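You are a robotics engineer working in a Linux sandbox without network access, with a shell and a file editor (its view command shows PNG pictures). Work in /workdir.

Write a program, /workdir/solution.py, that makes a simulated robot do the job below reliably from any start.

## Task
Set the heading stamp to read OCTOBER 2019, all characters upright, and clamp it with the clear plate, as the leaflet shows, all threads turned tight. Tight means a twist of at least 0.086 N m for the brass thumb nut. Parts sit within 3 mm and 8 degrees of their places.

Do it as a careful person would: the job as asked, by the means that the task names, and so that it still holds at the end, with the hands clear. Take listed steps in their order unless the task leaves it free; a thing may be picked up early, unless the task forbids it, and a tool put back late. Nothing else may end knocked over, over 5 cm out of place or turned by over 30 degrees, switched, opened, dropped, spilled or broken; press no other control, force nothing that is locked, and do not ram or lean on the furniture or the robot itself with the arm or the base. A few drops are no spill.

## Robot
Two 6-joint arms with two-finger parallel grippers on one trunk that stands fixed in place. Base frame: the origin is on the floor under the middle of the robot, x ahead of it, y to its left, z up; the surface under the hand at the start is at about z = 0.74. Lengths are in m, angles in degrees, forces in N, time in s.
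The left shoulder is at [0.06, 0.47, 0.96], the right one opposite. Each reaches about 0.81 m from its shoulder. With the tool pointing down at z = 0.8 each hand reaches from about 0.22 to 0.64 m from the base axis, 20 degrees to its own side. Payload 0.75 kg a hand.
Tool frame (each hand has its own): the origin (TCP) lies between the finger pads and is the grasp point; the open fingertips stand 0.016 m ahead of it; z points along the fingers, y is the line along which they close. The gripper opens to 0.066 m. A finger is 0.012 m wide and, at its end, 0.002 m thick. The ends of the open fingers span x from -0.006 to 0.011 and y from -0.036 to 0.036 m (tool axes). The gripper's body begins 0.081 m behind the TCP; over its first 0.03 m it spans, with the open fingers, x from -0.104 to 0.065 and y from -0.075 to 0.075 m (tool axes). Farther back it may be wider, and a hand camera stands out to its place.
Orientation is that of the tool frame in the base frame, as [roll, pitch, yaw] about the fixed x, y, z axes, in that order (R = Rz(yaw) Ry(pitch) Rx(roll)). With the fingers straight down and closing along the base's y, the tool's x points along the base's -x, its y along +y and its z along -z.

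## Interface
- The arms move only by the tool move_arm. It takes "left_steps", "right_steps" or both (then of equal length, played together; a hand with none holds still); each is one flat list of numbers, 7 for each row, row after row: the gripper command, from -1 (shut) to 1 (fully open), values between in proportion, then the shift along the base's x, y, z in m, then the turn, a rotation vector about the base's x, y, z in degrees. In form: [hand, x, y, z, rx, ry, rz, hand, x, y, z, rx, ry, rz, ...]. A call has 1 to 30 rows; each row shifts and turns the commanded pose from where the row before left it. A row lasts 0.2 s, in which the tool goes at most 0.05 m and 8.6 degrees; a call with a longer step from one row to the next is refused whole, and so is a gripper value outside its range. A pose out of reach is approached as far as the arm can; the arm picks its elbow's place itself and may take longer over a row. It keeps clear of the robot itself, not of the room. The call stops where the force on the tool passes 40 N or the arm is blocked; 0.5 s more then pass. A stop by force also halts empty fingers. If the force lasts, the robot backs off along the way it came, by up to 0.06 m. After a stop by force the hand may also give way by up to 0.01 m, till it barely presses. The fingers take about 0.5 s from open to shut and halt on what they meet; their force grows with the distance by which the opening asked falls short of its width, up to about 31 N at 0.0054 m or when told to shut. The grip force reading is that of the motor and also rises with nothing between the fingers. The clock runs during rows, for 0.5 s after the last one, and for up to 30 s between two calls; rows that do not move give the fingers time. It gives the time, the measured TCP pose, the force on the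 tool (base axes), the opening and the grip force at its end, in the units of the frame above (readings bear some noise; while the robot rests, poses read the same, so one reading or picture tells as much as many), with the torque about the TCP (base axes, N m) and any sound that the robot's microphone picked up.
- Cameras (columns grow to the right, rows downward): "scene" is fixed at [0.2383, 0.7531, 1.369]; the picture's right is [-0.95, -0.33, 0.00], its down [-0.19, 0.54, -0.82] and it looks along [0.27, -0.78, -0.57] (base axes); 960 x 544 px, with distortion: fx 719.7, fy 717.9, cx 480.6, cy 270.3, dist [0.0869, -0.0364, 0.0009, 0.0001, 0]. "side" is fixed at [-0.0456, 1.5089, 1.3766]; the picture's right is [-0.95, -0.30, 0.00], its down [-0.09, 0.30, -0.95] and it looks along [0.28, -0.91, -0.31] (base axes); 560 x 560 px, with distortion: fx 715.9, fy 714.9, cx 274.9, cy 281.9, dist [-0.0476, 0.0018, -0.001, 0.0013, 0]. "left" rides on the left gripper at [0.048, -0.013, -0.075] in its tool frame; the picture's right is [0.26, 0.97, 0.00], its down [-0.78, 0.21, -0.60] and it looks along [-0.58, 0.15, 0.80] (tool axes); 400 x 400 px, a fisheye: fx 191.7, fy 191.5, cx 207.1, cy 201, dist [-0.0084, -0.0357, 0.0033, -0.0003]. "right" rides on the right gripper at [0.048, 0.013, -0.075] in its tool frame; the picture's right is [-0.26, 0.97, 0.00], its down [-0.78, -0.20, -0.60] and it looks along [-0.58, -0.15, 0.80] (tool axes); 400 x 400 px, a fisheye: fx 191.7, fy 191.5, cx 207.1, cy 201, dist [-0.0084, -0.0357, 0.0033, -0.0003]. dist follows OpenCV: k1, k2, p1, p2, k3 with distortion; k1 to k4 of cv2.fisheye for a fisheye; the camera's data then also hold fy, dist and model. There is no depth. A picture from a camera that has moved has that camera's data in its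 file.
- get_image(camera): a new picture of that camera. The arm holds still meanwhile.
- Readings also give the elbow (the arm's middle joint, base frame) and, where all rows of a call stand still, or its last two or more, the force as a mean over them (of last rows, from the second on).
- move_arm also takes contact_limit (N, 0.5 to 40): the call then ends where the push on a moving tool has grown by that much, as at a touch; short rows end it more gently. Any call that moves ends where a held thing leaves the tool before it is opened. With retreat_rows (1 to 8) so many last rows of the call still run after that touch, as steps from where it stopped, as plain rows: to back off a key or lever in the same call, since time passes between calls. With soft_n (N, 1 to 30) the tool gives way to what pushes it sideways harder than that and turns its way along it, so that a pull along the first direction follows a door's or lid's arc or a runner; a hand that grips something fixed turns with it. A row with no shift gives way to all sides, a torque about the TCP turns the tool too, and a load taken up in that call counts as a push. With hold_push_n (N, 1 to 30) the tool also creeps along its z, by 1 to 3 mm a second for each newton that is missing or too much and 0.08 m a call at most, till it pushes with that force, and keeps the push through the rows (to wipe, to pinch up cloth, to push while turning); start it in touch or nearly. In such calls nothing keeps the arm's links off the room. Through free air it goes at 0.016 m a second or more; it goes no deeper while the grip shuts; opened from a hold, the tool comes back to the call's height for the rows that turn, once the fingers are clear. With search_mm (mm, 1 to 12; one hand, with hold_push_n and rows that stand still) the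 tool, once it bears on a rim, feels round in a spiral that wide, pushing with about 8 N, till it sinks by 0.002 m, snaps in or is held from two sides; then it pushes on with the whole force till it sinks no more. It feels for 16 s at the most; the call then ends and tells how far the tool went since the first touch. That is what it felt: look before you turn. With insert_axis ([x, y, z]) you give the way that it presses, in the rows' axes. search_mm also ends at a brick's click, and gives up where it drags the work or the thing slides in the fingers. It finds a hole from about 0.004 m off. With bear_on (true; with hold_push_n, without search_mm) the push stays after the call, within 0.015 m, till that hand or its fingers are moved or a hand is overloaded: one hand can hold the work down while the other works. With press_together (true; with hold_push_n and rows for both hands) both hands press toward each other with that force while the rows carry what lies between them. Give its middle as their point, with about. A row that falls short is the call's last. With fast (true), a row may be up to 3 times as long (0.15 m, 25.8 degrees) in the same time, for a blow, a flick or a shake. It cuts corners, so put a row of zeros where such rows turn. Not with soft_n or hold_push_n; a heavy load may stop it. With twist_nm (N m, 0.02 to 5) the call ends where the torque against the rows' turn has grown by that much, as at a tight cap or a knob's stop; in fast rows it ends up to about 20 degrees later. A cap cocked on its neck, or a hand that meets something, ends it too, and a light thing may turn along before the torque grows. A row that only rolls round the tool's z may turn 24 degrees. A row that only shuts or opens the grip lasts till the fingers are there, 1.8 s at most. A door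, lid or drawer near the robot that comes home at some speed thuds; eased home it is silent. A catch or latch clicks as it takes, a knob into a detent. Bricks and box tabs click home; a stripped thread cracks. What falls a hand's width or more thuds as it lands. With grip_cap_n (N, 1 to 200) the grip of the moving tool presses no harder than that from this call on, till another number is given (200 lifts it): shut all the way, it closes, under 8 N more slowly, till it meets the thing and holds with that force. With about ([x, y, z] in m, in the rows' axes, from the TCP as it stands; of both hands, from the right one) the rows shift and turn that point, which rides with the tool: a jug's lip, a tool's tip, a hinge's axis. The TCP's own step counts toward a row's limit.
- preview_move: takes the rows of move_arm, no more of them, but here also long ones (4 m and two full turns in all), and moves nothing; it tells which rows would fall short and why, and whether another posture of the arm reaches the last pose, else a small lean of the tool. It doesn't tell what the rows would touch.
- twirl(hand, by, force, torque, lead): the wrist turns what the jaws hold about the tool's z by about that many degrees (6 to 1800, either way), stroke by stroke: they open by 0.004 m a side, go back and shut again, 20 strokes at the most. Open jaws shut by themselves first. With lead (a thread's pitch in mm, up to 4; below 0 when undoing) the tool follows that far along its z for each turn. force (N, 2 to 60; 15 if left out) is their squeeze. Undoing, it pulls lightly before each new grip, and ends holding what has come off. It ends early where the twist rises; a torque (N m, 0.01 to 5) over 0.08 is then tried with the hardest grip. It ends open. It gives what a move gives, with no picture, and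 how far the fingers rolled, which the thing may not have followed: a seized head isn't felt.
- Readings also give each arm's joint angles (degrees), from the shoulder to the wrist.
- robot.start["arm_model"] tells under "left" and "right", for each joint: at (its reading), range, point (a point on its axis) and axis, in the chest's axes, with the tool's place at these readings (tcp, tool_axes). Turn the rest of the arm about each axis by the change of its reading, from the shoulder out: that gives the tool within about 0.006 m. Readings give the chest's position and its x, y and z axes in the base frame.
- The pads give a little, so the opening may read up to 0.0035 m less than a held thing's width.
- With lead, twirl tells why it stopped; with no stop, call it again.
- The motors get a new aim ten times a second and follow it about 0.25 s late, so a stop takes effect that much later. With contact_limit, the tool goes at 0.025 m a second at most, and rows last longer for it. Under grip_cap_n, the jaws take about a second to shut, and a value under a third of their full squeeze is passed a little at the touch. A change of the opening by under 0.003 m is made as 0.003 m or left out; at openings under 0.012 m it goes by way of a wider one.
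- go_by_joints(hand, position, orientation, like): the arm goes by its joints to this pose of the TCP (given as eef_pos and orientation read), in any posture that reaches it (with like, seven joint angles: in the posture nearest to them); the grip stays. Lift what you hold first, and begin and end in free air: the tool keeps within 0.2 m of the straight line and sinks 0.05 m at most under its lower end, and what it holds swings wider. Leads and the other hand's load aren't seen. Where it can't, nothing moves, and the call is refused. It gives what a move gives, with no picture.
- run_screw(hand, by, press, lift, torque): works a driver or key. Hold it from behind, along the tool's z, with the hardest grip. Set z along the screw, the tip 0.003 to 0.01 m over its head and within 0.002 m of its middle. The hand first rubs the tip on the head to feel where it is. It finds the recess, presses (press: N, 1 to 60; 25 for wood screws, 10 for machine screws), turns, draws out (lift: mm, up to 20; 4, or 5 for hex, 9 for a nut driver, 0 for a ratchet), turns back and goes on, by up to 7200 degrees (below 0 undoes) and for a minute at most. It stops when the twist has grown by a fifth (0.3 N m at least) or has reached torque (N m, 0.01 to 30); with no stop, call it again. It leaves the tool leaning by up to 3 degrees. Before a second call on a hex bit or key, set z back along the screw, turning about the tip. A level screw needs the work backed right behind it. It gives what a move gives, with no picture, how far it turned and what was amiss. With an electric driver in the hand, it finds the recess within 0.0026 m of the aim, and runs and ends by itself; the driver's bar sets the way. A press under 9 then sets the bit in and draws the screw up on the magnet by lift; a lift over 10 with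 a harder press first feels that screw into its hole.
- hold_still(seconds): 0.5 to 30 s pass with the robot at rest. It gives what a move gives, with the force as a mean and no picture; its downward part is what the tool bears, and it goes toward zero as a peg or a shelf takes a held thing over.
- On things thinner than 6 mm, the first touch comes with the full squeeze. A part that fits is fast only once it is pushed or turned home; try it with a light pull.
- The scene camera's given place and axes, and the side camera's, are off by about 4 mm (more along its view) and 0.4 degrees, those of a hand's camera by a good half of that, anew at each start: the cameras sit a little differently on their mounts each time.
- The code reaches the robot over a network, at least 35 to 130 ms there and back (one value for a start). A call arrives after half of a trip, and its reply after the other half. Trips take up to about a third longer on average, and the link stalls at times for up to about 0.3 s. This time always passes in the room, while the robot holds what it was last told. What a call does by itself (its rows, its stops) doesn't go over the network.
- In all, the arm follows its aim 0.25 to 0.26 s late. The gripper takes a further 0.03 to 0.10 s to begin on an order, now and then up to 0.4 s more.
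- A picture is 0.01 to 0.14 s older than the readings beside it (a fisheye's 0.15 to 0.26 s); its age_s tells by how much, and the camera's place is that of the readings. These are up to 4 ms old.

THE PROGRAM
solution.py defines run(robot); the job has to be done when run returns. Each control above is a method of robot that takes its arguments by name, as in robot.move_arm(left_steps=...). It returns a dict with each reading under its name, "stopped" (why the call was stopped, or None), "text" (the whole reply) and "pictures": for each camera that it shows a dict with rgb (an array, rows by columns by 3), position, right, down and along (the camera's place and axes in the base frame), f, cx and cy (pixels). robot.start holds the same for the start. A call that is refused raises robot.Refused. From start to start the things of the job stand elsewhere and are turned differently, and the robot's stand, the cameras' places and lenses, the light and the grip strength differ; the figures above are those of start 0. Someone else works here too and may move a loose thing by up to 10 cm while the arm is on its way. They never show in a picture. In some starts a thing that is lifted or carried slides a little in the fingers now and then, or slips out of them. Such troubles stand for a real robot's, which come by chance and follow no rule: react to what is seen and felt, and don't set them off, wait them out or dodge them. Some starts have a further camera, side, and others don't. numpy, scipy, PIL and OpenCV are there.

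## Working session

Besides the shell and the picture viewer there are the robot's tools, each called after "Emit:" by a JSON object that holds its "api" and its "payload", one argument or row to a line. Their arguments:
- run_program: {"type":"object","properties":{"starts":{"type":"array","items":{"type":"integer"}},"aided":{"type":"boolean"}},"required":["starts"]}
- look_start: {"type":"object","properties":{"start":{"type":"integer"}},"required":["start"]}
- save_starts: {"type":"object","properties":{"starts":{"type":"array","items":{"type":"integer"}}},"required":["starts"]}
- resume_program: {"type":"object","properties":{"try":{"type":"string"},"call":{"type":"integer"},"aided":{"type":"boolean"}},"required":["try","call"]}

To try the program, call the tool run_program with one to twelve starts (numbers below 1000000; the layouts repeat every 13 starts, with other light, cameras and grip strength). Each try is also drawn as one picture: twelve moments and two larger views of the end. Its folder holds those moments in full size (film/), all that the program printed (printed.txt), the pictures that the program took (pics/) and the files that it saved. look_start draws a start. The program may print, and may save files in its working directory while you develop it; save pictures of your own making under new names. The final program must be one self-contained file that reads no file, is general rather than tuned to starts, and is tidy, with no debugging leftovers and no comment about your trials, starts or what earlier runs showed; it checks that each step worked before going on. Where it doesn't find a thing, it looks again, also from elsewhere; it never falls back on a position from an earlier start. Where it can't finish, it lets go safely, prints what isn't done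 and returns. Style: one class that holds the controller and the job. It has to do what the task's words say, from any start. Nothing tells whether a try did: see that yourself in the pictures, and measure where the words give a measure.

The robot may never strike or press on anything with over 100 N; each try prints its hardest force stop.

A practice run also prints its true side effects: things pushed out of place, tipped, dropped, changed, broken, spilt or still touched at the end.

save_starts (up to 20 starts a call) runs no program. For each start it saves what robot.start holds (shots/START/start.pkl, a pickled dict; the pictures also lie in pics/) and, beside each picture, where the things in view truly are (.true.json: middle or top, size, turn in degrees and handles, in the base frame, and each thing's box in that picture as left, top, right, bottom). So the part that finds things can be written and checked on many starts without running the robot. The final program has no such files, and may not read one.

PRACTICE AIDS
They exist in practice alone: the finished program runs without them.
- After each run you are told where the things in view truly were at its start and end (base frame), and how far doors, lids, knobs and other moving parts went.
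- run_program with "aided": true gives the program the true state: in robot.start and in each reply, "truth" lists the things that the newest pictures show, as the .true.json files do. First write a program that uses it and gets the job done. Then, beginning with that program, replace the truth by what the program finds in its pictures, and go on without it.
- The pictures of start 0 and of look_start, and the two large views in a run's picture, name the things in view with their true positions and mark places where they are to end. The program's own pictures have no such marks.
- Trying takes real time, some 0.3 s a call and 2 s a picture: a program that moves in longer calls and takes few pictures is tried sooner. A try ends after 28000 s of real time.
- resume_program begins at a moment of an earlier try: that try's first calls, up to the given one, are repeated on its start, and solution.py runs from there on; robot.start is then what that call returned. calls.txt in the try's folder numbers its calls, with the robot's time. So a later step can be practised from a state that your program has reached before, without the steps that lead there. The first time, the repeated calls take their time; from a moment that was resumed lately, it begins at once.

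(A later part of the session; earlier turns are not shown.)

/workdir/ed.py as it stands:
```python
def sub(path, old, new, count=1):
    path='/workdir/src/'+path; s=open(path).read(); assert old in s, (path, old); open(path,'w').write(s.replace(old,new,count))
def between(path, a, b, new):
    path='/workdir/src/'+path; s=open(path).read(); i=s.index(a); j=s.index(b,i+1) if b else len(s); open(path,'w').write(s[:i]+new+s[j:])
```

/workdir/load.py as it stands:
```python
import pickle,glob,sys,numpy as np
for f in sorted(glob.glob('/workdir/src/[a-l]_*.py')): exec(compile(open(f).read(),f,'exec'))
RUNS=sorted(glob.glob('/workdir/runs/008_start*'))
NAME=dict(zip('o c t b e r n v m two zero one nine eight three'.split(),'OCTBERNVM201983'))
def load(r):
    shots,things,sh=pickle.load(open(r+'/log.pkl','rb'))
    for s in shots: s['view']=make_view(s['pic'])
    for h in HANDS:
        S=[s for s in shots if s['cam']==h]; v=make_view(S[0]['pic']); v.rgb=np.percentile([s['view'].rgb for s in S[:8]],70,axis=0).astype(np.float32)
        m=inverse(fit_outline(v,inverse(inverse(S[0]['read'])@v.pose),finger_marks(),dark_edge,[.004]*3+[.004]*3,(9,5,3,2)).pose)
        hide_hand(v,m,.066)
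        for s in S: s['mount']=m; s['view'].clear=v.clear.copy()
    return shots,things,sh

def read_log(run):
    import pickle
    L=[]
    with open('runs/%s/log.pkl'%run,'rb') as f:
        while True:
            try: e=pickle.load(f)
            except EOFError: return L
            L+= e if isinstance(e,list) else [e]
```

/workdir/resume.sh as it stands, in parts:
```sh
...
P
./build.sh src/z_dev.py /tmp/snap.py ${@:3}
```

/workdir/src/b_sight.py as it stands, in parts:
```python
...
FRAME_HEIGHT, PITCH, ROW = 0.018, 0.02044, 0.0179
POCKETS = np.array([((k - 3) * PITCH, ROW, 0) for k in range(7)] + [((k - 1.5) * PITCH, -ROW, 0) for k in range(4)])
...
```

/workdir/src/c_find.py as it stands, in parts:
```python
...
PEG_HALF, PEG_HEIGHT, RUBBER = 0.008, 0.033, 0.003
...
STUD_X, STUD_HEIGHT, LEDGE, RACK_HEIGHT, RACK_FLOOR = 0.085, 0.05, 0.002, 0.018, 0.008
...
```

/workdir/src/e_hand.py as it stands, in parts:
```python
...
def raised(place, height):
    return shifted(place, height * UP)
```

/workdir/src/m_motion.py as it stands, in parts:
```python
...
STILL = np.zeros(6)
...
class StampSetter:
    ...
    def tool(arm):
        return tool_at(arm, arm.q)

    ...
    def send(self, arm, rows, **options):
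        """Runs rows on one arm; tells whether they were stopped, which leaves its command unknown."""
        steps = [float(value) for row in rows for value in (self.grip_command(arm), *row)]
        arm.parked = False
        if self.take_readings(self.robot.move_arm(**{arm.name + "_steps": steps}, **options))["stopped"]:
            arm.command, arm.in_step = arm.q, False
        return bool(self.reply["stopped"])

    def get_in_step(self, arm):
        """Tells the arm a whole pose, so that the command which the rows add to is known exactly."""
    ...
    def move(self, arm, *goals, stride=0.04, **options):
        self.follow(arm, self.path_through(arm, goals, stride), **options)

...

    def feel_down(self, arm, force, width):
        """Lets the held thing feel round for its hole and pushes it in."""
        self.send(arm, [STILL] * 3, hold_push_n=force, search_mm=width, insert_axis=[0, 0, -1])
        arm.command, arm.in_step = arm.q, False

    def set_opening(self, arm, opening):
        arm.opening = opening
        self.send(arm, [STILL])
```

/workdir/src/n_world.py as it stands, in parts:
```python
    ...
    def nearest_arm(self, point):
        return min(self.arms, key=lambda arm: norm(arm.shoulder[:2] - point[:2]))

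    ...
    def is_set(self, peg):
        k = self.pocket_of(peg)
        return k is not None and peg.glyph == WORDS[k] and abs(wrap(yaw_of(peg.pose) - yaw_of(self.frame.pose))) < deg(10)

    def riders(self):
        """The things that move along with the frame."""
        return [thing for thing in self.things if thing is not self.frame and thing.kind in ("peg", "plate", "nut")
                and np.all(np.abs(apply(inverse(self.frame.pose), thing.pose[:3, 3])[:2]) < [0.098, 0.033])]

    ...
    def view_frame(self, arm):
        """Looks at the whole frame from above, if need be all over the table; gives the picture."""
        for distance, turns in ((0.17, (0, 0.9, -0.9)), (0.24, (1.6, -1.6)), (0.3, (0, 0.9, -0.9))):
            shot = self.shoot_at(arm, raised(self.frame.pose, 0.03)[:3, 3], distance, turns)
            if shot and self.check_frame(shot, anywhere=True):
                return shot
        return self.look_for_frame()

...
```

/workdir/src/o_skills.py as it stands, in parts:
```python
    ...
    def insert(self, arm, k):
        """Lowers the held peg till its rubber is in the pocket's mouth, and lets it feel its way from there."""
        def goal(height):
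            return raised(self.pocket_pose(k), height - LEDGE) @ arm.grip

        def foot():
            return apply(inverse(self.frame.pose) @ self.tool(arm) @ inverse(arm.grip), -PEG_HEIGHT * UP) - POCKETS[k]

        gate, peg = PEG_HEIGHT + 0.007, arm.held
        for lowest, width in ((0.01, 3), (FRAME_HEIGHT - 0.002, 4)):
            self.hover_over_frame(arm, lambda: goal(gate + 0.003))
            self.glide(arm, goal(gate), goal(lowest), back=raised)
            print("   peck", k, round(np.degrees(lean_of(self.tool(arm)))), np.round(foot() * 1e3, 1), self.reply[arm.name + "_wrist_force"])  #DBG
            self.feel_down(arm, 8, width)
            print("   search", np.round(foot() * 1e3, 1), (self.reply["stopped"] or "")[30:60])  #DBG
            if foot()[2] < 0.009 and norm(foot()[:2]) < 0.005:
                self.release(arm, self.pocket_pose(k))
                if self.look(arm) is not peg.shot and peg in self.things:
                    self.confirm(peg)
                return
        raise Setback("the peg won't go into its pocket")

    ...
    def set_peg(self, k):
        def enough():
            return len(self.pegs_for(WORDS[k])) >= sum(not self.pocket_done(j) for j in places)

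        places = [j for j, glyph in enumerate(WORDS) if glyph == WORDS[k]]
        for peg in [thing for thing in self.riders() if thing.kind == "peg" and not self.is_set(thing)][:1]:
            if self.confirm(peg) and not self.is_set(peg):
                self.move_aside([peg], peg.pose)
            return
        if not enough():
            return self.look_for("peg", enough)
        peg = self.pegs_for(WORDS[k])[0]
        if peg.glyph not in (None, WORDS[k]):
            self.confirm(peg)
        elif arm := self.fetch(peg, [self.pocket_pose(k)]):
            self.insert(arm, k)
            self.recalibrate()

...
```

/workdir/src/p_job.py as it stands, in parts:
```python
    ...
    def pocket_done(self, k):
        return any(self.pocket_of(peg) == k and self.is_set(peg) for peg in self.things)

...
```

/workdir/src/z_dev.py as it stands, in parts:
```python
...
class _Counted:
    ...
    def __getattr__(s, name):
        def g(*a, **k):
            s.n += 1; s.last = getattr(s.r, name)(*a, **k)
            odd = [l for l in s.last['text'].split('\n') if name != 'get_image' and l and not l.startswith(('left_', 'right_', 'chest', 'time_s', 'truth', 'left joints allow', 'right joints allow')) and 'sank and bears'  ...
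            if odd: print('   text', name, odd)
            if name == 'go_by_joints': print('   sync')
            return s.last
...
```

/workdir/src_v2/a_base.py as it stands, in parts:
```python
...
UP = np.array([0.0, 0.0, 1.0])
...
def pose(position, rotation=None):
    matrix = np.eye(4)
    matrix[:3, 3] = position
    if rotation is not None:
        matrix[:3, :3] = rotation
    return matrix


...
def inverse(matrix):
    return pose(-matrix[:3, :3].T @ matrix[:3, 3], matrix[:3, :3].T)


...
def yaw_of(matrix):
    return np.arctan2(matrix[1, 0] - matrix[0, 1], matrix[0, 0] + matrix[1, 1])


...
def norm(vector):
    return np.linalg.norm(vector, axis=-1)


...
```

```bash
cd /workdir && awk -F'[][]' '$2>=62 && $2<=125' runs/063_start322/log.txt | cut -c1-150; echo; awk -F'[][]' '$2>=195 && $2<=232' runs/063_start322/log.txt | cut -c1-150; echo;  awk -F'[][]' '$2>=345 && $2<=385' runs/063_start322/log.txt | cut -c1-150; echo;  awk -F'[][]' '$2>=464 && $2<=500' runs/063_start322/log.txt | cut -c1-150;echo;  awk -F'[][]' '$2>=560 && $2<=645' runs/063_start322/log.txt | cut -c1-150
```

```text
[62]    frame [0. 0.] 0.0
[62] drawing the empty frame nearer 84.9
[68]    descended [0.2 0.8 2.2]
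[69]    took right nut None width 0.0178 lean 0 room 0.027
[73]    set down [ 0.28 -0.02] [-0.3 -0.1 -0.3]
[79]    frame [-0.1 -0.1] 0.24
[80]    descended [0.  0.3 0.1]
[81]    slide left 0 [-0.068 -0.001  0.   ] 5 0.0053 0.586
[82]    slid [-0.061  0.006 -0.002] [17.0, -14.3, -5.9] 0.0053 None
[82]    frame [-11.7 -20.8] 26.93
[86]    frame [-3.5 -8.7] -8.7
[90]    frame [0.9 0.1] 0.22
[91]    descended [-0.8 -0.1 -1.2]
[92]    slide right 1 [-0.011 -0.011  0.   ] 4 0.005 0.583
[93]    slid [-0.013 -0.009 -0.001] [17.7, 14.4, -2.9] 0.0053 None
[93]    frame [ 6.  -4.7] -7.03
[97]    sync
[99]    frame [-2.9 -2.2] 2.66
[99] setting peg 1, O 201.0
[105]    descended [-0.1  0.2 -0.2]
[106]    took right peg O width 0.0149 lean 0 room 0.03
[109]    set down [0.38 0.  ] [ 0.4  0.1 -0.4]
[116]    descended [-0.9  0.8 -1.3]
[117]    took left peg O width 0.0149 lean 0 room 0.03
[121]    frame [-0.1 -0.2] -0.01
[122]    peck 0 0 [ 1.9  1.5 17.5] [-1.1, 1.2, 10.2]
[123]    text move_arm ['the left tool went since the first touch: [-0.0021, 0.0009, -0.0163]']
[123]    search [ 0.7 -0.3  1.4] it sank and bears again, or is

[200]    descended [0.5 0.1 1.6]
[201]    took left peg B width 0.0149 lean 24 room 0.03
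[204]    frame [0.4 0.2] 0.02
[204]    frame [-0.5 -0.2] 0.12
[205]    peck 4 24 [ 0.2 -0.3  9.7] [2.1, -2.9, 3.9]
[206]    text move_arm ['the left tool went since the first touch: [-0.0005, 0.002, -0.0009]']
[206]    search [0.3 0.2 0.2] 
[209]    frame [-0.8 -0.2] 0.01
[211]    sync
[214]    frame [ 0.3 -0.2] -0.17
[214] setting peg 6, E 507.3
[220]    descended [-0.7  0.2 -0.3]
[221]    took left peg E width 0.0149 lean 28 room 0.008
[224]    frame [-0.5 -0.1] -0.1
[224]    frame [-0.6  0.2] 0.27
[225]    peck 5 28 [ 0.5  0.2 11.5] [2.7, -3.3, 4.8]
[226]    text move_arm ['the left tool went since the first touch: [-0.0018, 0.0053, -0.001]']
[226]    search [-3.1  0.2  0.7] 
[231]    sync

[348]    descended [ 0.9 -1.1  2.2]
[349]    took left peg 1 width 0.0149 lean 8 room 0.026
[352]    frame [0.1 0.3] -0.23
[352]    frame [0.1 0.2] 0.2
[353]    peck 9 9 [ 2.2  1.4 18.6] [-3.5, 3.8, 8.8]
[354]    text move_arm ['the left tool went since the first touch: [-0.0019, 0.0017, -0.0014]']
[354]    search [ 1.8  0.4 17.3] 
[356]    sync
[359]    frame [-0.3 -0.2] -0.21
[359]    frame [0.2 0.2] 0.14
[360]    peck 9 9 [ 1.2  1.2 17.3] [10.0, -11.8, 9.4]
[361]    text move_arm ['the left tool went since the first touch: [0.0006, 0.0, -0.0027]']
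[361]    search [ 2.4  1.4 14.6] 
[361] Setback: the peg won't go into its pocket
[364]    sync
[367]    set down [ 0.4  -0.02] [-0.1  1.2 -2.3]
[372]    frame [ 0.3 -0.4] 0.03
[376]    frame [-0.5  0.1] -0.1
[377]    descended [-2.4 -0.6  0.4]
[378]    took left peg 1 width 0.0149 lean 8 room 0.021
[381]    frame [0.2 0. ] -0.09
[381]    frame [0.2 0.2] 0.25
[382]    peck 9 9 [-0.9  0.  15.3] [-7.5, 8.8, 14.1]
[383]    text move_arm ['the left tool went since the first touch: [-0.0004, 0.0005, -0.0127]']
[383]    search [-0.9 -0.3  2.6] it sank and bears again, or is

[464]    frame [ 0.1 -0.7] -0.06
[464]    sits plate [-0.6  0.8] 0.62 0.99
[464] drawing the frame nearer 1174.2
[468]    frame [-0.1  0.6] 0.23
[469]    descended [0.3 0.2 0.9]
[470]    slide left 0 [-0.056  0.097  0.   ] 0 0.005 0.601
[471]    slid [-0.06   0.094  0.001] [12.4, -14.6, -8.9] 0.0053 None
[471]    frame [-111.4   -7.2] 3.9
[475]    frame [ 2.4 -4.9] -0.67
[475] checking the plate 1201.0
[477]    frame [ 0.  -0.2] -0.16
[477]    sits plate [-0.4  0.4] 0.42 1.0
[477] starting nut 1 1203.5
[481]    descended [ 0.4  0.  -0.9]
[482]    took left nut None width 0.0175 lean 0 room 0.004
[486]    frame [ 0.3 -0.3] -0.23
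[487]    nut peck [ 0.4 -0.2 -2.5] [1.8, -1.6, 7.4]
[489]    nut roll [ 0.1  0.5 -3. ] [11.3, -10.6, -8.8] None
[491] running nut 1 down 1242.1
[495]    sits nut [-0.2 -0.1] 0.47 1.0
[495]    frame [-0.2 -0.1] 0.0
[496]    descended [ 0.5 -0.5  0.8]
[499]    stroke 0 0.06 599 300 False 0.0178 [ 0.9 -0.1 -5.5] [] 

[561] starting nut 2 1464.6
[564]    frame [ 0.7 -0.5] 0.24
[568]    descended [-1.  -0.6 -0. ]
[569]    took right nut None width 0.0178 lean 0 room 0.019
[570]    text move_arm ['stopped in row 6 (right hand): the held thing left the tool; the commanded pose is now the measured one']
[570] Setback: the right arm has stopped: stopped in row 6 (right hand): the held thing left the tool; the commanded pose is now the measured one
[573]    sync
[575]    loose nut False True 0 [ 0.602 -0.33   0.747] 0 0.21 False
[577]    frame [-0.  -0.1] 0.09
[580]    loose nut False True 0 [ 0.601 -0.33   0.747] 0 0.13 True
[581]    descended [-0.2  0.8  1. ]
[582]    took right nut None width 0.0175 lean 0 room 0.019
[583]    text move_arm ['stopped in row 12 (right hand): the held thing left the tool; the commanded pose is now the measured one']
[583] Setback: the right arm has stopped: stopped in row 12 (right hand): the held thing left the tool; the commanded pose is now the measured one
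[586]    sync
[588]    loose nut True True 0 [ 0.515 -0.197  0.765] 0 0.22 False
[590]    loose nut True True 0 [ 0.505 -0.188  0.785] 0 0.12 True
[592]    loose nut True True 0 [ 0.504 -0.189  0.785] 0 0.14 True
[594]    frame [-0.1 -0. ] 0.07
[596]    loose nut True True 0 [ 0.504 -0.189  0.785] 0 0.15 True
[599]    descended [0.5 0.6 1.2]
[600]    took right nut None width 0.0178 lean 0 room 0.006
[603]    set down [0.38 0.  ] [0.1 0.  0.6]
[608]    sync
[610]    frame [-1.   0.9] 0.03
[610]    loose nut False True 0 [0.38  0.003 0.747] 0 0.13 True
[613]    frame [0.2 0.2] -0.01
[613]    loose nut False True 0 [0.38  0.002 0.747] 0 0.12 True
[614]    descended [ 0.3 -1.   1.4]
[615]    took left nut None width 0.0175 lean 0 room 0.015
[618]    frame [ 0.3 -0.1] -0.13
[619]    nut peck [ 0.3  0.3 -1. ] [4.1, -5.1, 8.7]
[621]    nut roll [ 0.1  0.7 -1.7] [1.4, -2.1, -2.2] None
[623] Setback: the nut won't go onto its stud
[627]    set down [0.38 0.  ] [0.9 0.4 0.6]
[631]    frame [-0.3  0.1] 0.11
[631]    loose nut False True 0 [ 0.381 -0.     0.747] 0 0.14 True
[634]    frame [-0.2  0.2] 0.0
[634]    loose nut False True 0 [0.381 0.    0.747] 0 0.12 True
[635]    descended [-1.4  1.1 -1.6]
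[636]    took left nut None width 0.0175 lean 0 room 0.015
[639]    frame [ 0.6 -0.4] -0.04
[640]    nut peck [-0.2 -0.4 -3.4] [-0.3, 0.3, 4.5]
[642]    nut roll [ 0.1  0.2 -4.2] [13.9, -16.2, -5.1] None
[644] running nut 2 down 1673.2
```

```bash
cd /workdir && awk -F'[][]' '$2>=60 && $2<=128' runs/063_start327/log.txt | cut -c1-150;  python3 show.py 063_start327 $(python3 - <<'EOF'
import builtins
exec(open('/workdir/load.py').read()); builtins.Thing=Thing
print(','.join(str(e['call']) for e in read_log('063_start327') if 90<=e['call']<=122))
EOF
) 1 "(40,20,360,340)"; python3 -c "
from PIL import Image; print(Image.open('/workdir/view/a.png').size)"
```

```text
[64]    sync
[68]    frame [0. 0.] 0.0
[68] drawing the empty frame nearer 92.3
[72]    frame [ 0.1 -0.2] -0.18
[73]    descended [-1.6  0.5 -0.2]
[74]    slide left 0 [-0.015  0.004  0.   ] 5 0.0053 0.584
[75]    slid [-0.017  0.006 -0.002] [18.2, -16.6, -6.0] 0.0053 None
[75]    frame [-4.9 -4.6] 7.4
[79]    sync
[81]    frame [-0.5 -3.1] -2.93
[81] setting peg 1, O 146.1
[85]    descended [ 1.4 -0.2  2.1]
[86]    took left peg O width 0.0147 lean 16 room 0.019
[88]    sync
[91]    frame [0.8 0.3] 0.01
[92]    peck 0 16 [ 0.1  2.  19.8] [-5.9, 6.3, 15.1]
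[93]    text move_arm ['the left tool went since the first touch: [-0.0024, -0.0003, -0.0133]']
[93]    search [ 0.7 -0.7  6.7] it sank and bears again, or is
[96] setting peg 2, C 181.4
[98]    sync
[102]    descended [-0.7 -0.8  2.4]
[103]    took left peg C width 0.0147 lean 16 room 0.028
[106]    frame [-0.1 -0.5] 0.06
[107]    peck 1 16 [-1.4 -0.1  9.1] [-3.3, 3.5, 3.9]
[108]    text move_arm ['the left tool went since the first touch: [-0.0004, 0.002, -0.0003]']
[108]    search [-1.4  0.3  2.4] 
[113]    sync
[123]    descended [ 1.5 -1.5  0.7]
[124]    took left peg C width 0.0147 lean 10 room 0.0
[128]    set down [0.3  0.04] [0.5 1.  0.1]
(1280, 960)
```

```bash
cd /workdir && python3 show.py 063_start327 96,106,111,115,117,119 2 "(100,50,310,250)"; python3 - <<'EOF'
import builtins
exec(open('/workdir/load.py').read()); builtins.Thing=Thing
for e in read_log('063_start327'):
    if 90<=e['call']<=136:
        F=[P for k,g,P,_ in e['things'] if k=='frame'][0]
        print(e['call'], [(g,np.round((inverse(F)@P)[:3,3]*1e3).tolist(), round(np.degrees(yaw_of(inverse(F)@P)))) for k,g,P,_ in e['things'] if k=='peg' and norm((inverse(F)@P)[:2,3])<.09])
from PIL import Image; print(Image.open('/workdir/view/a.png').size)
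EOF
```

```text
91 []
96 [('O', [-61.0, 18.0, 35.0], 0)]
101 [('O', [-63.0, 17.0, 35.0], 0)]
106 [('O', [-63.0, 17.0, 35.0], 0)]
111 [('O', [-63.0, 17.0, 35.0], 0), ('C', [-41.0, 18.0, 35.0], 0)]
115 [('O', [-63.0, 17.0, 35.0], 0), ('C', [-41.0, 18.0, 35.0], 0)]
117 [('C', [-48.0, 23.0, 35.0], -2), ('O', [-69.0, 23.0, 35.0], -2), (None, [-32.0, 45.0, 8.0], 179)]
119 [('C', [-48.0, 22.0, 35.0], -2), ('O', [-69.0, 23.0, 35.0], -2), (None, [-32.0, 45.0, 8.0], 179)]
122 [('C', [-48.0, 22.0, 35.0], -2), ('O', [-69.0, 23.0, 35.0], -2), (None, [-32.0, 45.0, 8.0], 179)]
132 [('O', [-69.0, 23.0, 35.0], -2), (None, [-32.0, 45.0, 8.0], 179)]
134 [('O', [-70.0, 23.0, 35.0], -2), (None, [-32.0, 45.0, 8.0], 179)]
(1260, 800)
```

View /workdir/view/a.png

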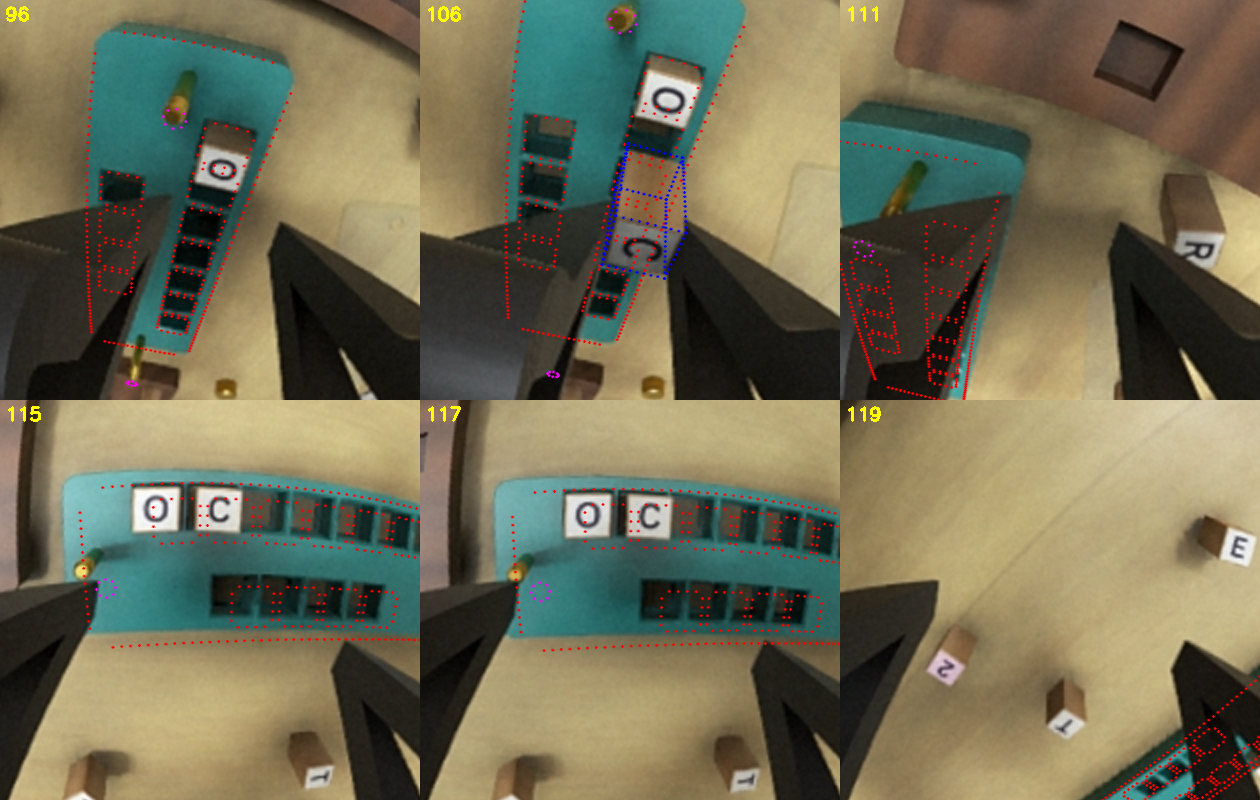

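```bash
cd /workdir && cat > t61.py <<'EOF'
import builtins,sys,re,glob
exec(open('/workdir/load.py').read()); builtins.Thing=Thing
for run in sys.argv[1:]:
    txt=open(f'runs/{run}/log.txt').read()
    pecks={int(m.group(1))+1:(int(m.group(2)),int(m.group(3))) for m in re.finditer(r'\[(\d+)\]    peck (\d+) (\d+)',txt)}
    L=read_log(run); by={e['call']:e for e in L}; out=[]
    for c,(k,lean) in pecks.items():
        h=[e for e in L if e['call']<c][-1]; a=[e for e in L if e['call']>c][0]
        if a['call']!=c+3 or h['grip'] is None: continue
        F=[P for kk,g,P,_ in h['things'] if kk=='frame'][0]
        goal=F@pose(POCKETS[k]+(PEG_HEIGHT+LEDGE)*UP)@h['grip']
        d=(inverse(goal)@a['tool'])[:3,3]*1e3
        out.append('%s%d(%d):%d,%d,%d'%(a['hand'][0],k,lean,*d))
    print(run,' '.join(out))
EOF
python3 t61.py $(cd runs; ls -d 063_* 058_*); grep -n "^ *10[6-9]\|^ *11[01]" runs/063_start327/calls.txt | cut -c1-400
```

```text
058_start313 r0(0):-4,7,-41 r1(4):-1,-3,-30 r2(3):-4,-4,-27 r3(0):-3,4,-43 r4(0):3,-3,-43 r5(4):-1,6,-43 r6(1):-3,-8,-29 r7(0):-1,3,-44 r8(0):3,-4,-40 r9(0):3,-4,-45 r10(0):-2,2,-44
058_start314 l0(16):-1,2,-43 l1(16):0,0,-41 r2(29):45,-32,-39 l3(36):-6,1,-41 r4(12):-1,-2,-41 r5(12):-1,-2,-41 r6(0):-6,1,-23 l7(8):-2,0,-43 l8(16):18,12,-24 r9(4):-4,-1,-42 r10(1):-11,12,-26
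058_start316 r0(1):-2,0,-38 r1(0):-5,0,-40 r2(1):-3,0,-42 r3(0):-3,-1,-39 r4(0):1,4,-24 r5(1):-5,-1,-42 r6(0):-4,0,-41 r7(1):-5,0,-39 r8(0):-7,0,-39 r9(0):5,1,-27 r10(1):1,2,-23
058_start317 r0(8):4,-2,-29 r1(0):3,-6,-28 r2(0):0,-1,-23 r3(0):-1,4,-28 r4(0):1,3,-43 r5(0):0,4,-42 r6(0):0,1,-31 r7(0):-5,-2,-27 r8(8):1,0,-27 r9(0):1,2,-43 r10(0):-2,-5,-41
058_start320 r0(0):3,4,-27 r1(0):5,-4,-25 r2(0):1,4,-30 r3(0):0,0,-24 r4(0):9,13,-26 r5(0):-5,-4,-28 r6(0):-5,5,-44 r7(0):-3,5,-42 r8(0):-4,0,-30 r9(0):-2,2,-41 r10(0):-5,-6,-30
058_start321 r0(1):2,8,-30 r1(0):-6,5,-41 r2(0):-3,1,-41 r3(12):3,3,-31 r4(0):-4,2,-45 r5(0):-6,2,-44 r6(9):-2,0,-42 r7(0):2,-3,-31 r8(0):7,9,-25 r9(0):0,0,-27 r10(0):5,-3,-43
058_start324 l0(4):-2,3,-41 r1(0):-7,0,-46 r2(0):5,1,-30 r3(0):-7,-2,-44 r4(1):0,0,-32 r5(0):-6,-1,-41 r6(12):-3,1,-38 r7(0):2,-1,-28 r8(0):1,1,-35 r9(0):-1,0,-35 r10(0):2,-1,-32
058_start325 r0(0):1,0,-31 r1(0):1,-3,-31 r2(0):2,-2,-29 r3(0):2,0,-32 r4(0):3,0,-29 r5(0):-1,1,-29 r6(0):3,0,-31 r7(0):-3,1,-30 r8(1):-3,-1,-41 r9(0):-2,0,-43 r10(0):-7,-1,-40
063_start312 r0(0):-2,0,-28 r1(0):0,-3,-30 r2(0):0,3,-31 r3(0):0,-2,-33 r4(0):1,3,-28 r5(0):-5,-3,-40 r6(0):4,0,-32 r7(0):-2,2,-31 r8(0):-1,0,-33 r9(0):2,0,-36 r10(0):-5,-1,-37
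063_start315 r0(0):-1,3,-45 r1(1):0,-3,-31 r2(0):-2,5,-44 r3(0):2,-4,-42 r4(1):0,6,-42 r5(0):4,0,-32 r6(0):0,-6,-43 r7(1):11,0,-31 r8(0):-4,4,-39 r9(0):-3,-4,-28 r10(0):-1,5,-42
063_start318 l0(8):-2,0,-40 r1(12):0,-5,-42 r2(1):-1,4,-40 r3(0):-1,1,-30 r4(8):0,0,-39 r5(9):1,-2,-37 r6(8):-2,0,-41 r7(1):0,1,-30 r8(0):5,4,-28 r9(0):0,-2,-40 r10(0):5,1,-26
063_start319 r0(0):-5,-6,-45 r1(0):1,-9,-24 r2(0):0,-8,-25 r3(1):2,5,-43 r4(0):1,4,-39 r5(0):0,4,-29 r6(0):2,9,-45 r7(0):3,-4,-27 r8(0):-4,-2,-27 r9(0):1,0,-31 r10(1):-1,-3,-40
063_start322 l0(0):5,-2,-46 l1(8):-2,2,-43 l2(13):-4,2,-40 r3(29):-6,-1,-39 l4(24):19,17,-27 l5(28):35,19,-25 l6(24):-8,1,-45 l7(1):-5,1,-42 l8(4):0,0,-38 l9(9):-1,1,-42 l10(12):4,0,-22
063_start323 r0(8):-6,-1,-25 r1(0):0,0,-31 r2(0):-1,5,-43 r3(8):0,5,-39 r4(0):-2,6,-42 r5(0):0,-2,-27 r6(0):-13,-8,-31 r7(0):1,-3,-44 r8(0):3,7,-30 r9(0):1,0,-29 r10(0):1,-4,-44
063_start326 r0(0):1,6,-29 r1(4):1,-7,-38 r2(4):-41,-17,-22 r3(0):1,0,-43 r4(0):-69,-31,-22 r5(9):3,0,-37 r6(0):-4,-8,-23 r7(0):0,4,-42 r8(1):3,-6,-43 r9(0):3,-4,-43 r10(0):13,15,-31
063_start327 l0(16):-5,0,-43 l1(16):55,33,-34 l0(8):5,-4,-24 l1(12):-3,2,-40 l2(16):-2,4,-40 l3(36):-4,0,-37 r4(16):-4,-1,-39 r5(12):-3,-1,-47 r6(8):0,3,-39 l7(0):4,-1,-31 l8(12):18,2,-22 r9(12):-2,-1,-40 r10(0):1,0,-30
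106:106 201.7 s get_image
107:107 205.7 s move_arm
108:108 223.5 s move_arm
109:109 224.5 s move_arm
110:110 226.7 s move_arm
111:111 226.8 s get_image
```

```bash
cd /workdir && python3 - <<'EOF'
from ed import *
between('m_motion.py', '    def feel_down(', '    def set_opening(', '''    def feel_down(self, arm, force, width):
        """Lets the held thing feel round for its hole and pushes it in; a search that runs out leaves the arm strained."""
        if not self.send(arm, [STILL] * 3, hold_push_n=force, search_mm=width, insert_axis=[0, 0, -1]):
            arm.command, arm.in_step = arm.q, False
            before = self.tool(arm)  #DBG
            self.get_in_step(arm)
            print("   relaxed", np.round((self.tool(arm) - before)[:3, 3] * 1e3, 1), self.reply[arm.name + "_wrist_force"])  #DBG

''')
sub('o_skills.py', '''        for peg in [thing for thing in self.riders() if thing.kind == "peg" and not self.is_set(thing)][:1]:
''', '''        for peg in [thing for thing in self.riders() if thing.kind == "peg" and not self.is_set(thing)][:1]:
            self.view_frame(self.nearest_arm(peg.pose[:3, 3]))
''')
EOF
cat > src/x_few.py <<'EOF'

def experiment(s):
    steps = s.steps; first = next(k for k in range(11) if not s.pocket_done(k))
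    s.steps = lambda: itertools.takewhile(lambda step: 'peg %d,' % (first + 3) not in step[0] and 'reading' not in step[0], steps())
    s.run()
EOF
./resume.sh 063_start327 96 src/x_few.py; grep -n "peck\|search\|setting" runs/063_start326/log.txt | head -24
```

```text
[68, 81, 96, 115, 130, 146, 162, 177, 197, 212, 232, 246, 266, 279, 298, 315, 331, 348, 365, 386, 390, 402, 421, 441, 466, 483, 497, 513, 523, 535, 545, 560, 575, 592, 608, 618, 628, 638, 648, 658, 670, 680, 691, 705, 715, 728, 736, 738, 740, 742, 744, 746, 748, 750, 752, 754, 756, 760]
2201 solution.py
23:[99] setting peg 1, O 197.2
28:[110]    peck 0 0 [ 0.3  0.6 12.6] [2.1, 1.5, 4.3]
30:[111]    search [0.2 1.5 1.1] 
31:[114] setting peg 2, C 240.1
38:[130]    peck 1 4 [ 0.3  1.2 12.9] [2.5, 1.0, 8.6]
40:[131]    search [-0.2  0.4  1.1]  it sank and bears again, or i
41:[134] setting peg 3, T 281.3
46:[145]    peck 2 4 [-0.3  0.4  9.1] [-2.9, -1.7, 4.1]
48:[146]    search [-1.2  0.7  1.2] 
49:[149] setting peg 4, O 327.1
61:[179]    peck 3 0 [-1.4  2.  14.6] [-1.3, -1.1, 11.0]
63:[180]    search [-2.1 -3.3  0.1]  it sank and bears again, or i
65:[183] setting peg 5, B 425.6
70:[194]    peck 4 0 [-0.7 -0.5  8.6] [-6.5, -4.6, 2.9]
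72:[195]    search [-0.5  0.1  0. ] 
74:[198] setting peg 6, E 472.8
86:[226]    peck 5 9 [ 0.2  1.4 14.1] [-8.6, -6.4, 10.0]
88:[227]    search [-0.8  0.2  1.1]  it sank and bears again, or i
90:[230] setting peg 7, R 550.9
103:[261]    peck 6 0 [ 0.5  0.9 11.7] [1.8, 0.9, 4.1]
105:[262]    search [0.9 0.9 1.1] 
107:[265] setting peg 8, 2 647.6
113:[276]    peck 7 0 [-1.7  1.  16.1] [-0.2, 0.1, 13.7]
115:[277]    search [-1.3  0.6  3.7]  it sank and bears again, or i
```

Emit:
{"api": "resume_program", "payload": {
  "try": "063_start327",
  "call": 96
}}

```text
start 327: the program ran to its end; ended at 274 s after 35 calls; force stops 0; side effects: none; picture: runs/064_start327/film.png
truly, at the start (base frame, m): stamp frame middle [0.48, -0.02, 0.765], turned -90.0 degrees; letter o peg middle [0.63, 0.215, 0.756], turned -91.0 degrees; letter c peg middle [0.376, 0.037, 0.756], turned 179.0 degrees; letter t peg middle [0.369, -0.031, 0.756], turned -174.0 degrees; letter o peg middle [0.348, -0.085, 0.756], turned -102.0 degrees; letter b peg middle [0.643, 0.181, 0.756], turned 167.0 degrees; letter e peg middle [0.353, 0.09, 0.756], turned 36.0 degrees; letter r peg middle [0.559, 0.092, 0.756], turned -68.0 degrees; figure two peg middle [0.302, -0.047, 0.756], turned -175.0 degrees; figure zero peg middle [0.61, -0.241, 0.756], turned -33.0 degrees; figure one peg middle [0.561, -0.372, 0.756], turned -176.0 degrees; figure nine peg middle [0.553, -0.259, 0.756], turned 141.0 degrees; clear clamp plate middle [0.609, -0.046, 0.753], turned -69.0 degrees; brass thumb nut middle [0.365, -0.267, 0.747], turned -121.0 degrees; brass thumb nut middle [0.565, -0.181, 0.747], turned 94.0 degrees; figure eight peg middle [0.501, -0.193, 0.764],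 turned -90.0 degrees
truly, at the end (base frame, m): stamp frame middle [0.472, -0.015, 0.765], turned -85.0 degrees; letter o peg middle [0.63, 0.215, 0.756], turned -91.0 degrees; letter c peg middle [0.487, 0.027, 0.758], turned -85.0 degrees; letter t peg middle [0.489, 0.008, 0.758], turned -85.0 degrees; letter o peg middle [0.485, 0.048, 0.758], turned -85.0 degrees; letter b peg middle [0.643, 0.181, 0.756], turned 167.0 degrees; letter e peg middle [0.353, 0.09, 0.756], turned 36.0 degrees; letter r peg middle [0.559, 0.092, 0.756], turned -68.0 degrees; figure two peg middle [0.302, -0.047, 0.756], turned -175.0 degrees; figure zero peg middle [0.61, -0.241, 0.756], turned -33.0 degrees; figure one peg middle [0.561, -0.372, 0.756], turned -176.0 degrees; figure nine peg middle [0.553, -0.259, 0.756], turned 141.0 degrees; clear clamp plate middle [0.609, -0.046, 0.753], turned -69.0 degrees; brass thumb nut middle [0.365, -0.267, 0.747], turned -121.0 degrees; brass thumb nut middle [0.565, -0.181, 0.747], turned 94.0 degrees; figure three peg middle [0.501, -0.277, 0.764], turned 180.0 degrees
```

```bash
cd /workdir && cut -c1-170 runs/064_start327/log.txt; sed -i 's/a\[.call.\]!=c+3/a["call"]>c+4/' t61.py; python3 t61.py 064_start327
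```

```text
[98]    sync
[102]    descended [-0.7 -0.1  1.4]
[103]    took left peg C width 0.0147 lean 16 room 0.028
[106]    frame [-0.3 -0.5] 0.07
[107]    peck 1 16 [-1.1 -0.5  9.2] [0.9, -1.6, 3.3]
[108]    text move_arm ['the left tool went since the first touch: [-0.0008, 0.0022, -0.0004]']
[109]    sync
[109]    relaxed [-0.1 -0.2 -0.1] [10.9, -8.8, 1.8]
[109]    search [-1.1  0.   2.2] 
[112] setting peg 3, T 228.1
[118]    descended [ 0.1  0.8 -0.2]
[119]    took right peg T width 0.0147 lean 28 room 0.03
[122]    frame [-1.  -0.2] 0.16
[123]    peck 2 28 [-0.7 -1.5 14. ] [-7.1, -8.5, 8.6]
[124]    text move_arm ['the right tool went since the first touch: [0.0014, -0.0005, -0.0128]']
[124]    search [-0.4 -0.1  1.2]  it sank and bears again, or i
[130]    sync
[131] Done.
[131] peak MB 165 cpu 5
064_start327 l1(16):6,-2,-30 r2(28):-3,-1,-39
```

```bash
cd /workdir && python3 - <<'EOF'
from ed import *
sub('o_skills.py', '''            self.feel_down(arm, 8, width)
            print("   search", np.round(foot() * 1e3, 1), (self.reply["stopped"] or "")[30:60])  #DBG
''', '''            if foot()[2] < lowest + 0.0015 < FRAME_HEIGHT - 0.005:
                self.move(arm, raised(self.tool(arm), -foot()[2]), stride=0.004)
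                print("   pushed", np.round(foot() * 1e3, 1), self.reply[arm.name + "_wrist_force"])  #DBG
            if foot()[2] > 0.005:
                self.feel_down(arm, 8, width)
                print("   search", np.round(foot() * 1e3, 1), (self.reply["stopped"] or "")[30:60])  #DBG
''')
sub('o_skills.py', "if foot()[2] < lowest + 0.0015 < FRAME_HEIGHT - 0.005:", "if foot()[2] < 0.012:")
sub('o_skills.py', "and lets it feel its way from there.", "and, unless it slides in, lets it feel its way.")
sub('z_dev.py', "and 'sank and bears' not in l]", "and 'sank and bears' not in l and 'since the first touch' not in l and 'torque grew' not in l]")
EOF
grep -n "Lowers the held" src/o_skills.py; ./build.sh src/z_dev.py
```

```text
257:        """Lowers the held peg till its rubber is in the pocket's mouth, and, unless it slides in, lets it feel its way."""
2198 solution.py
```

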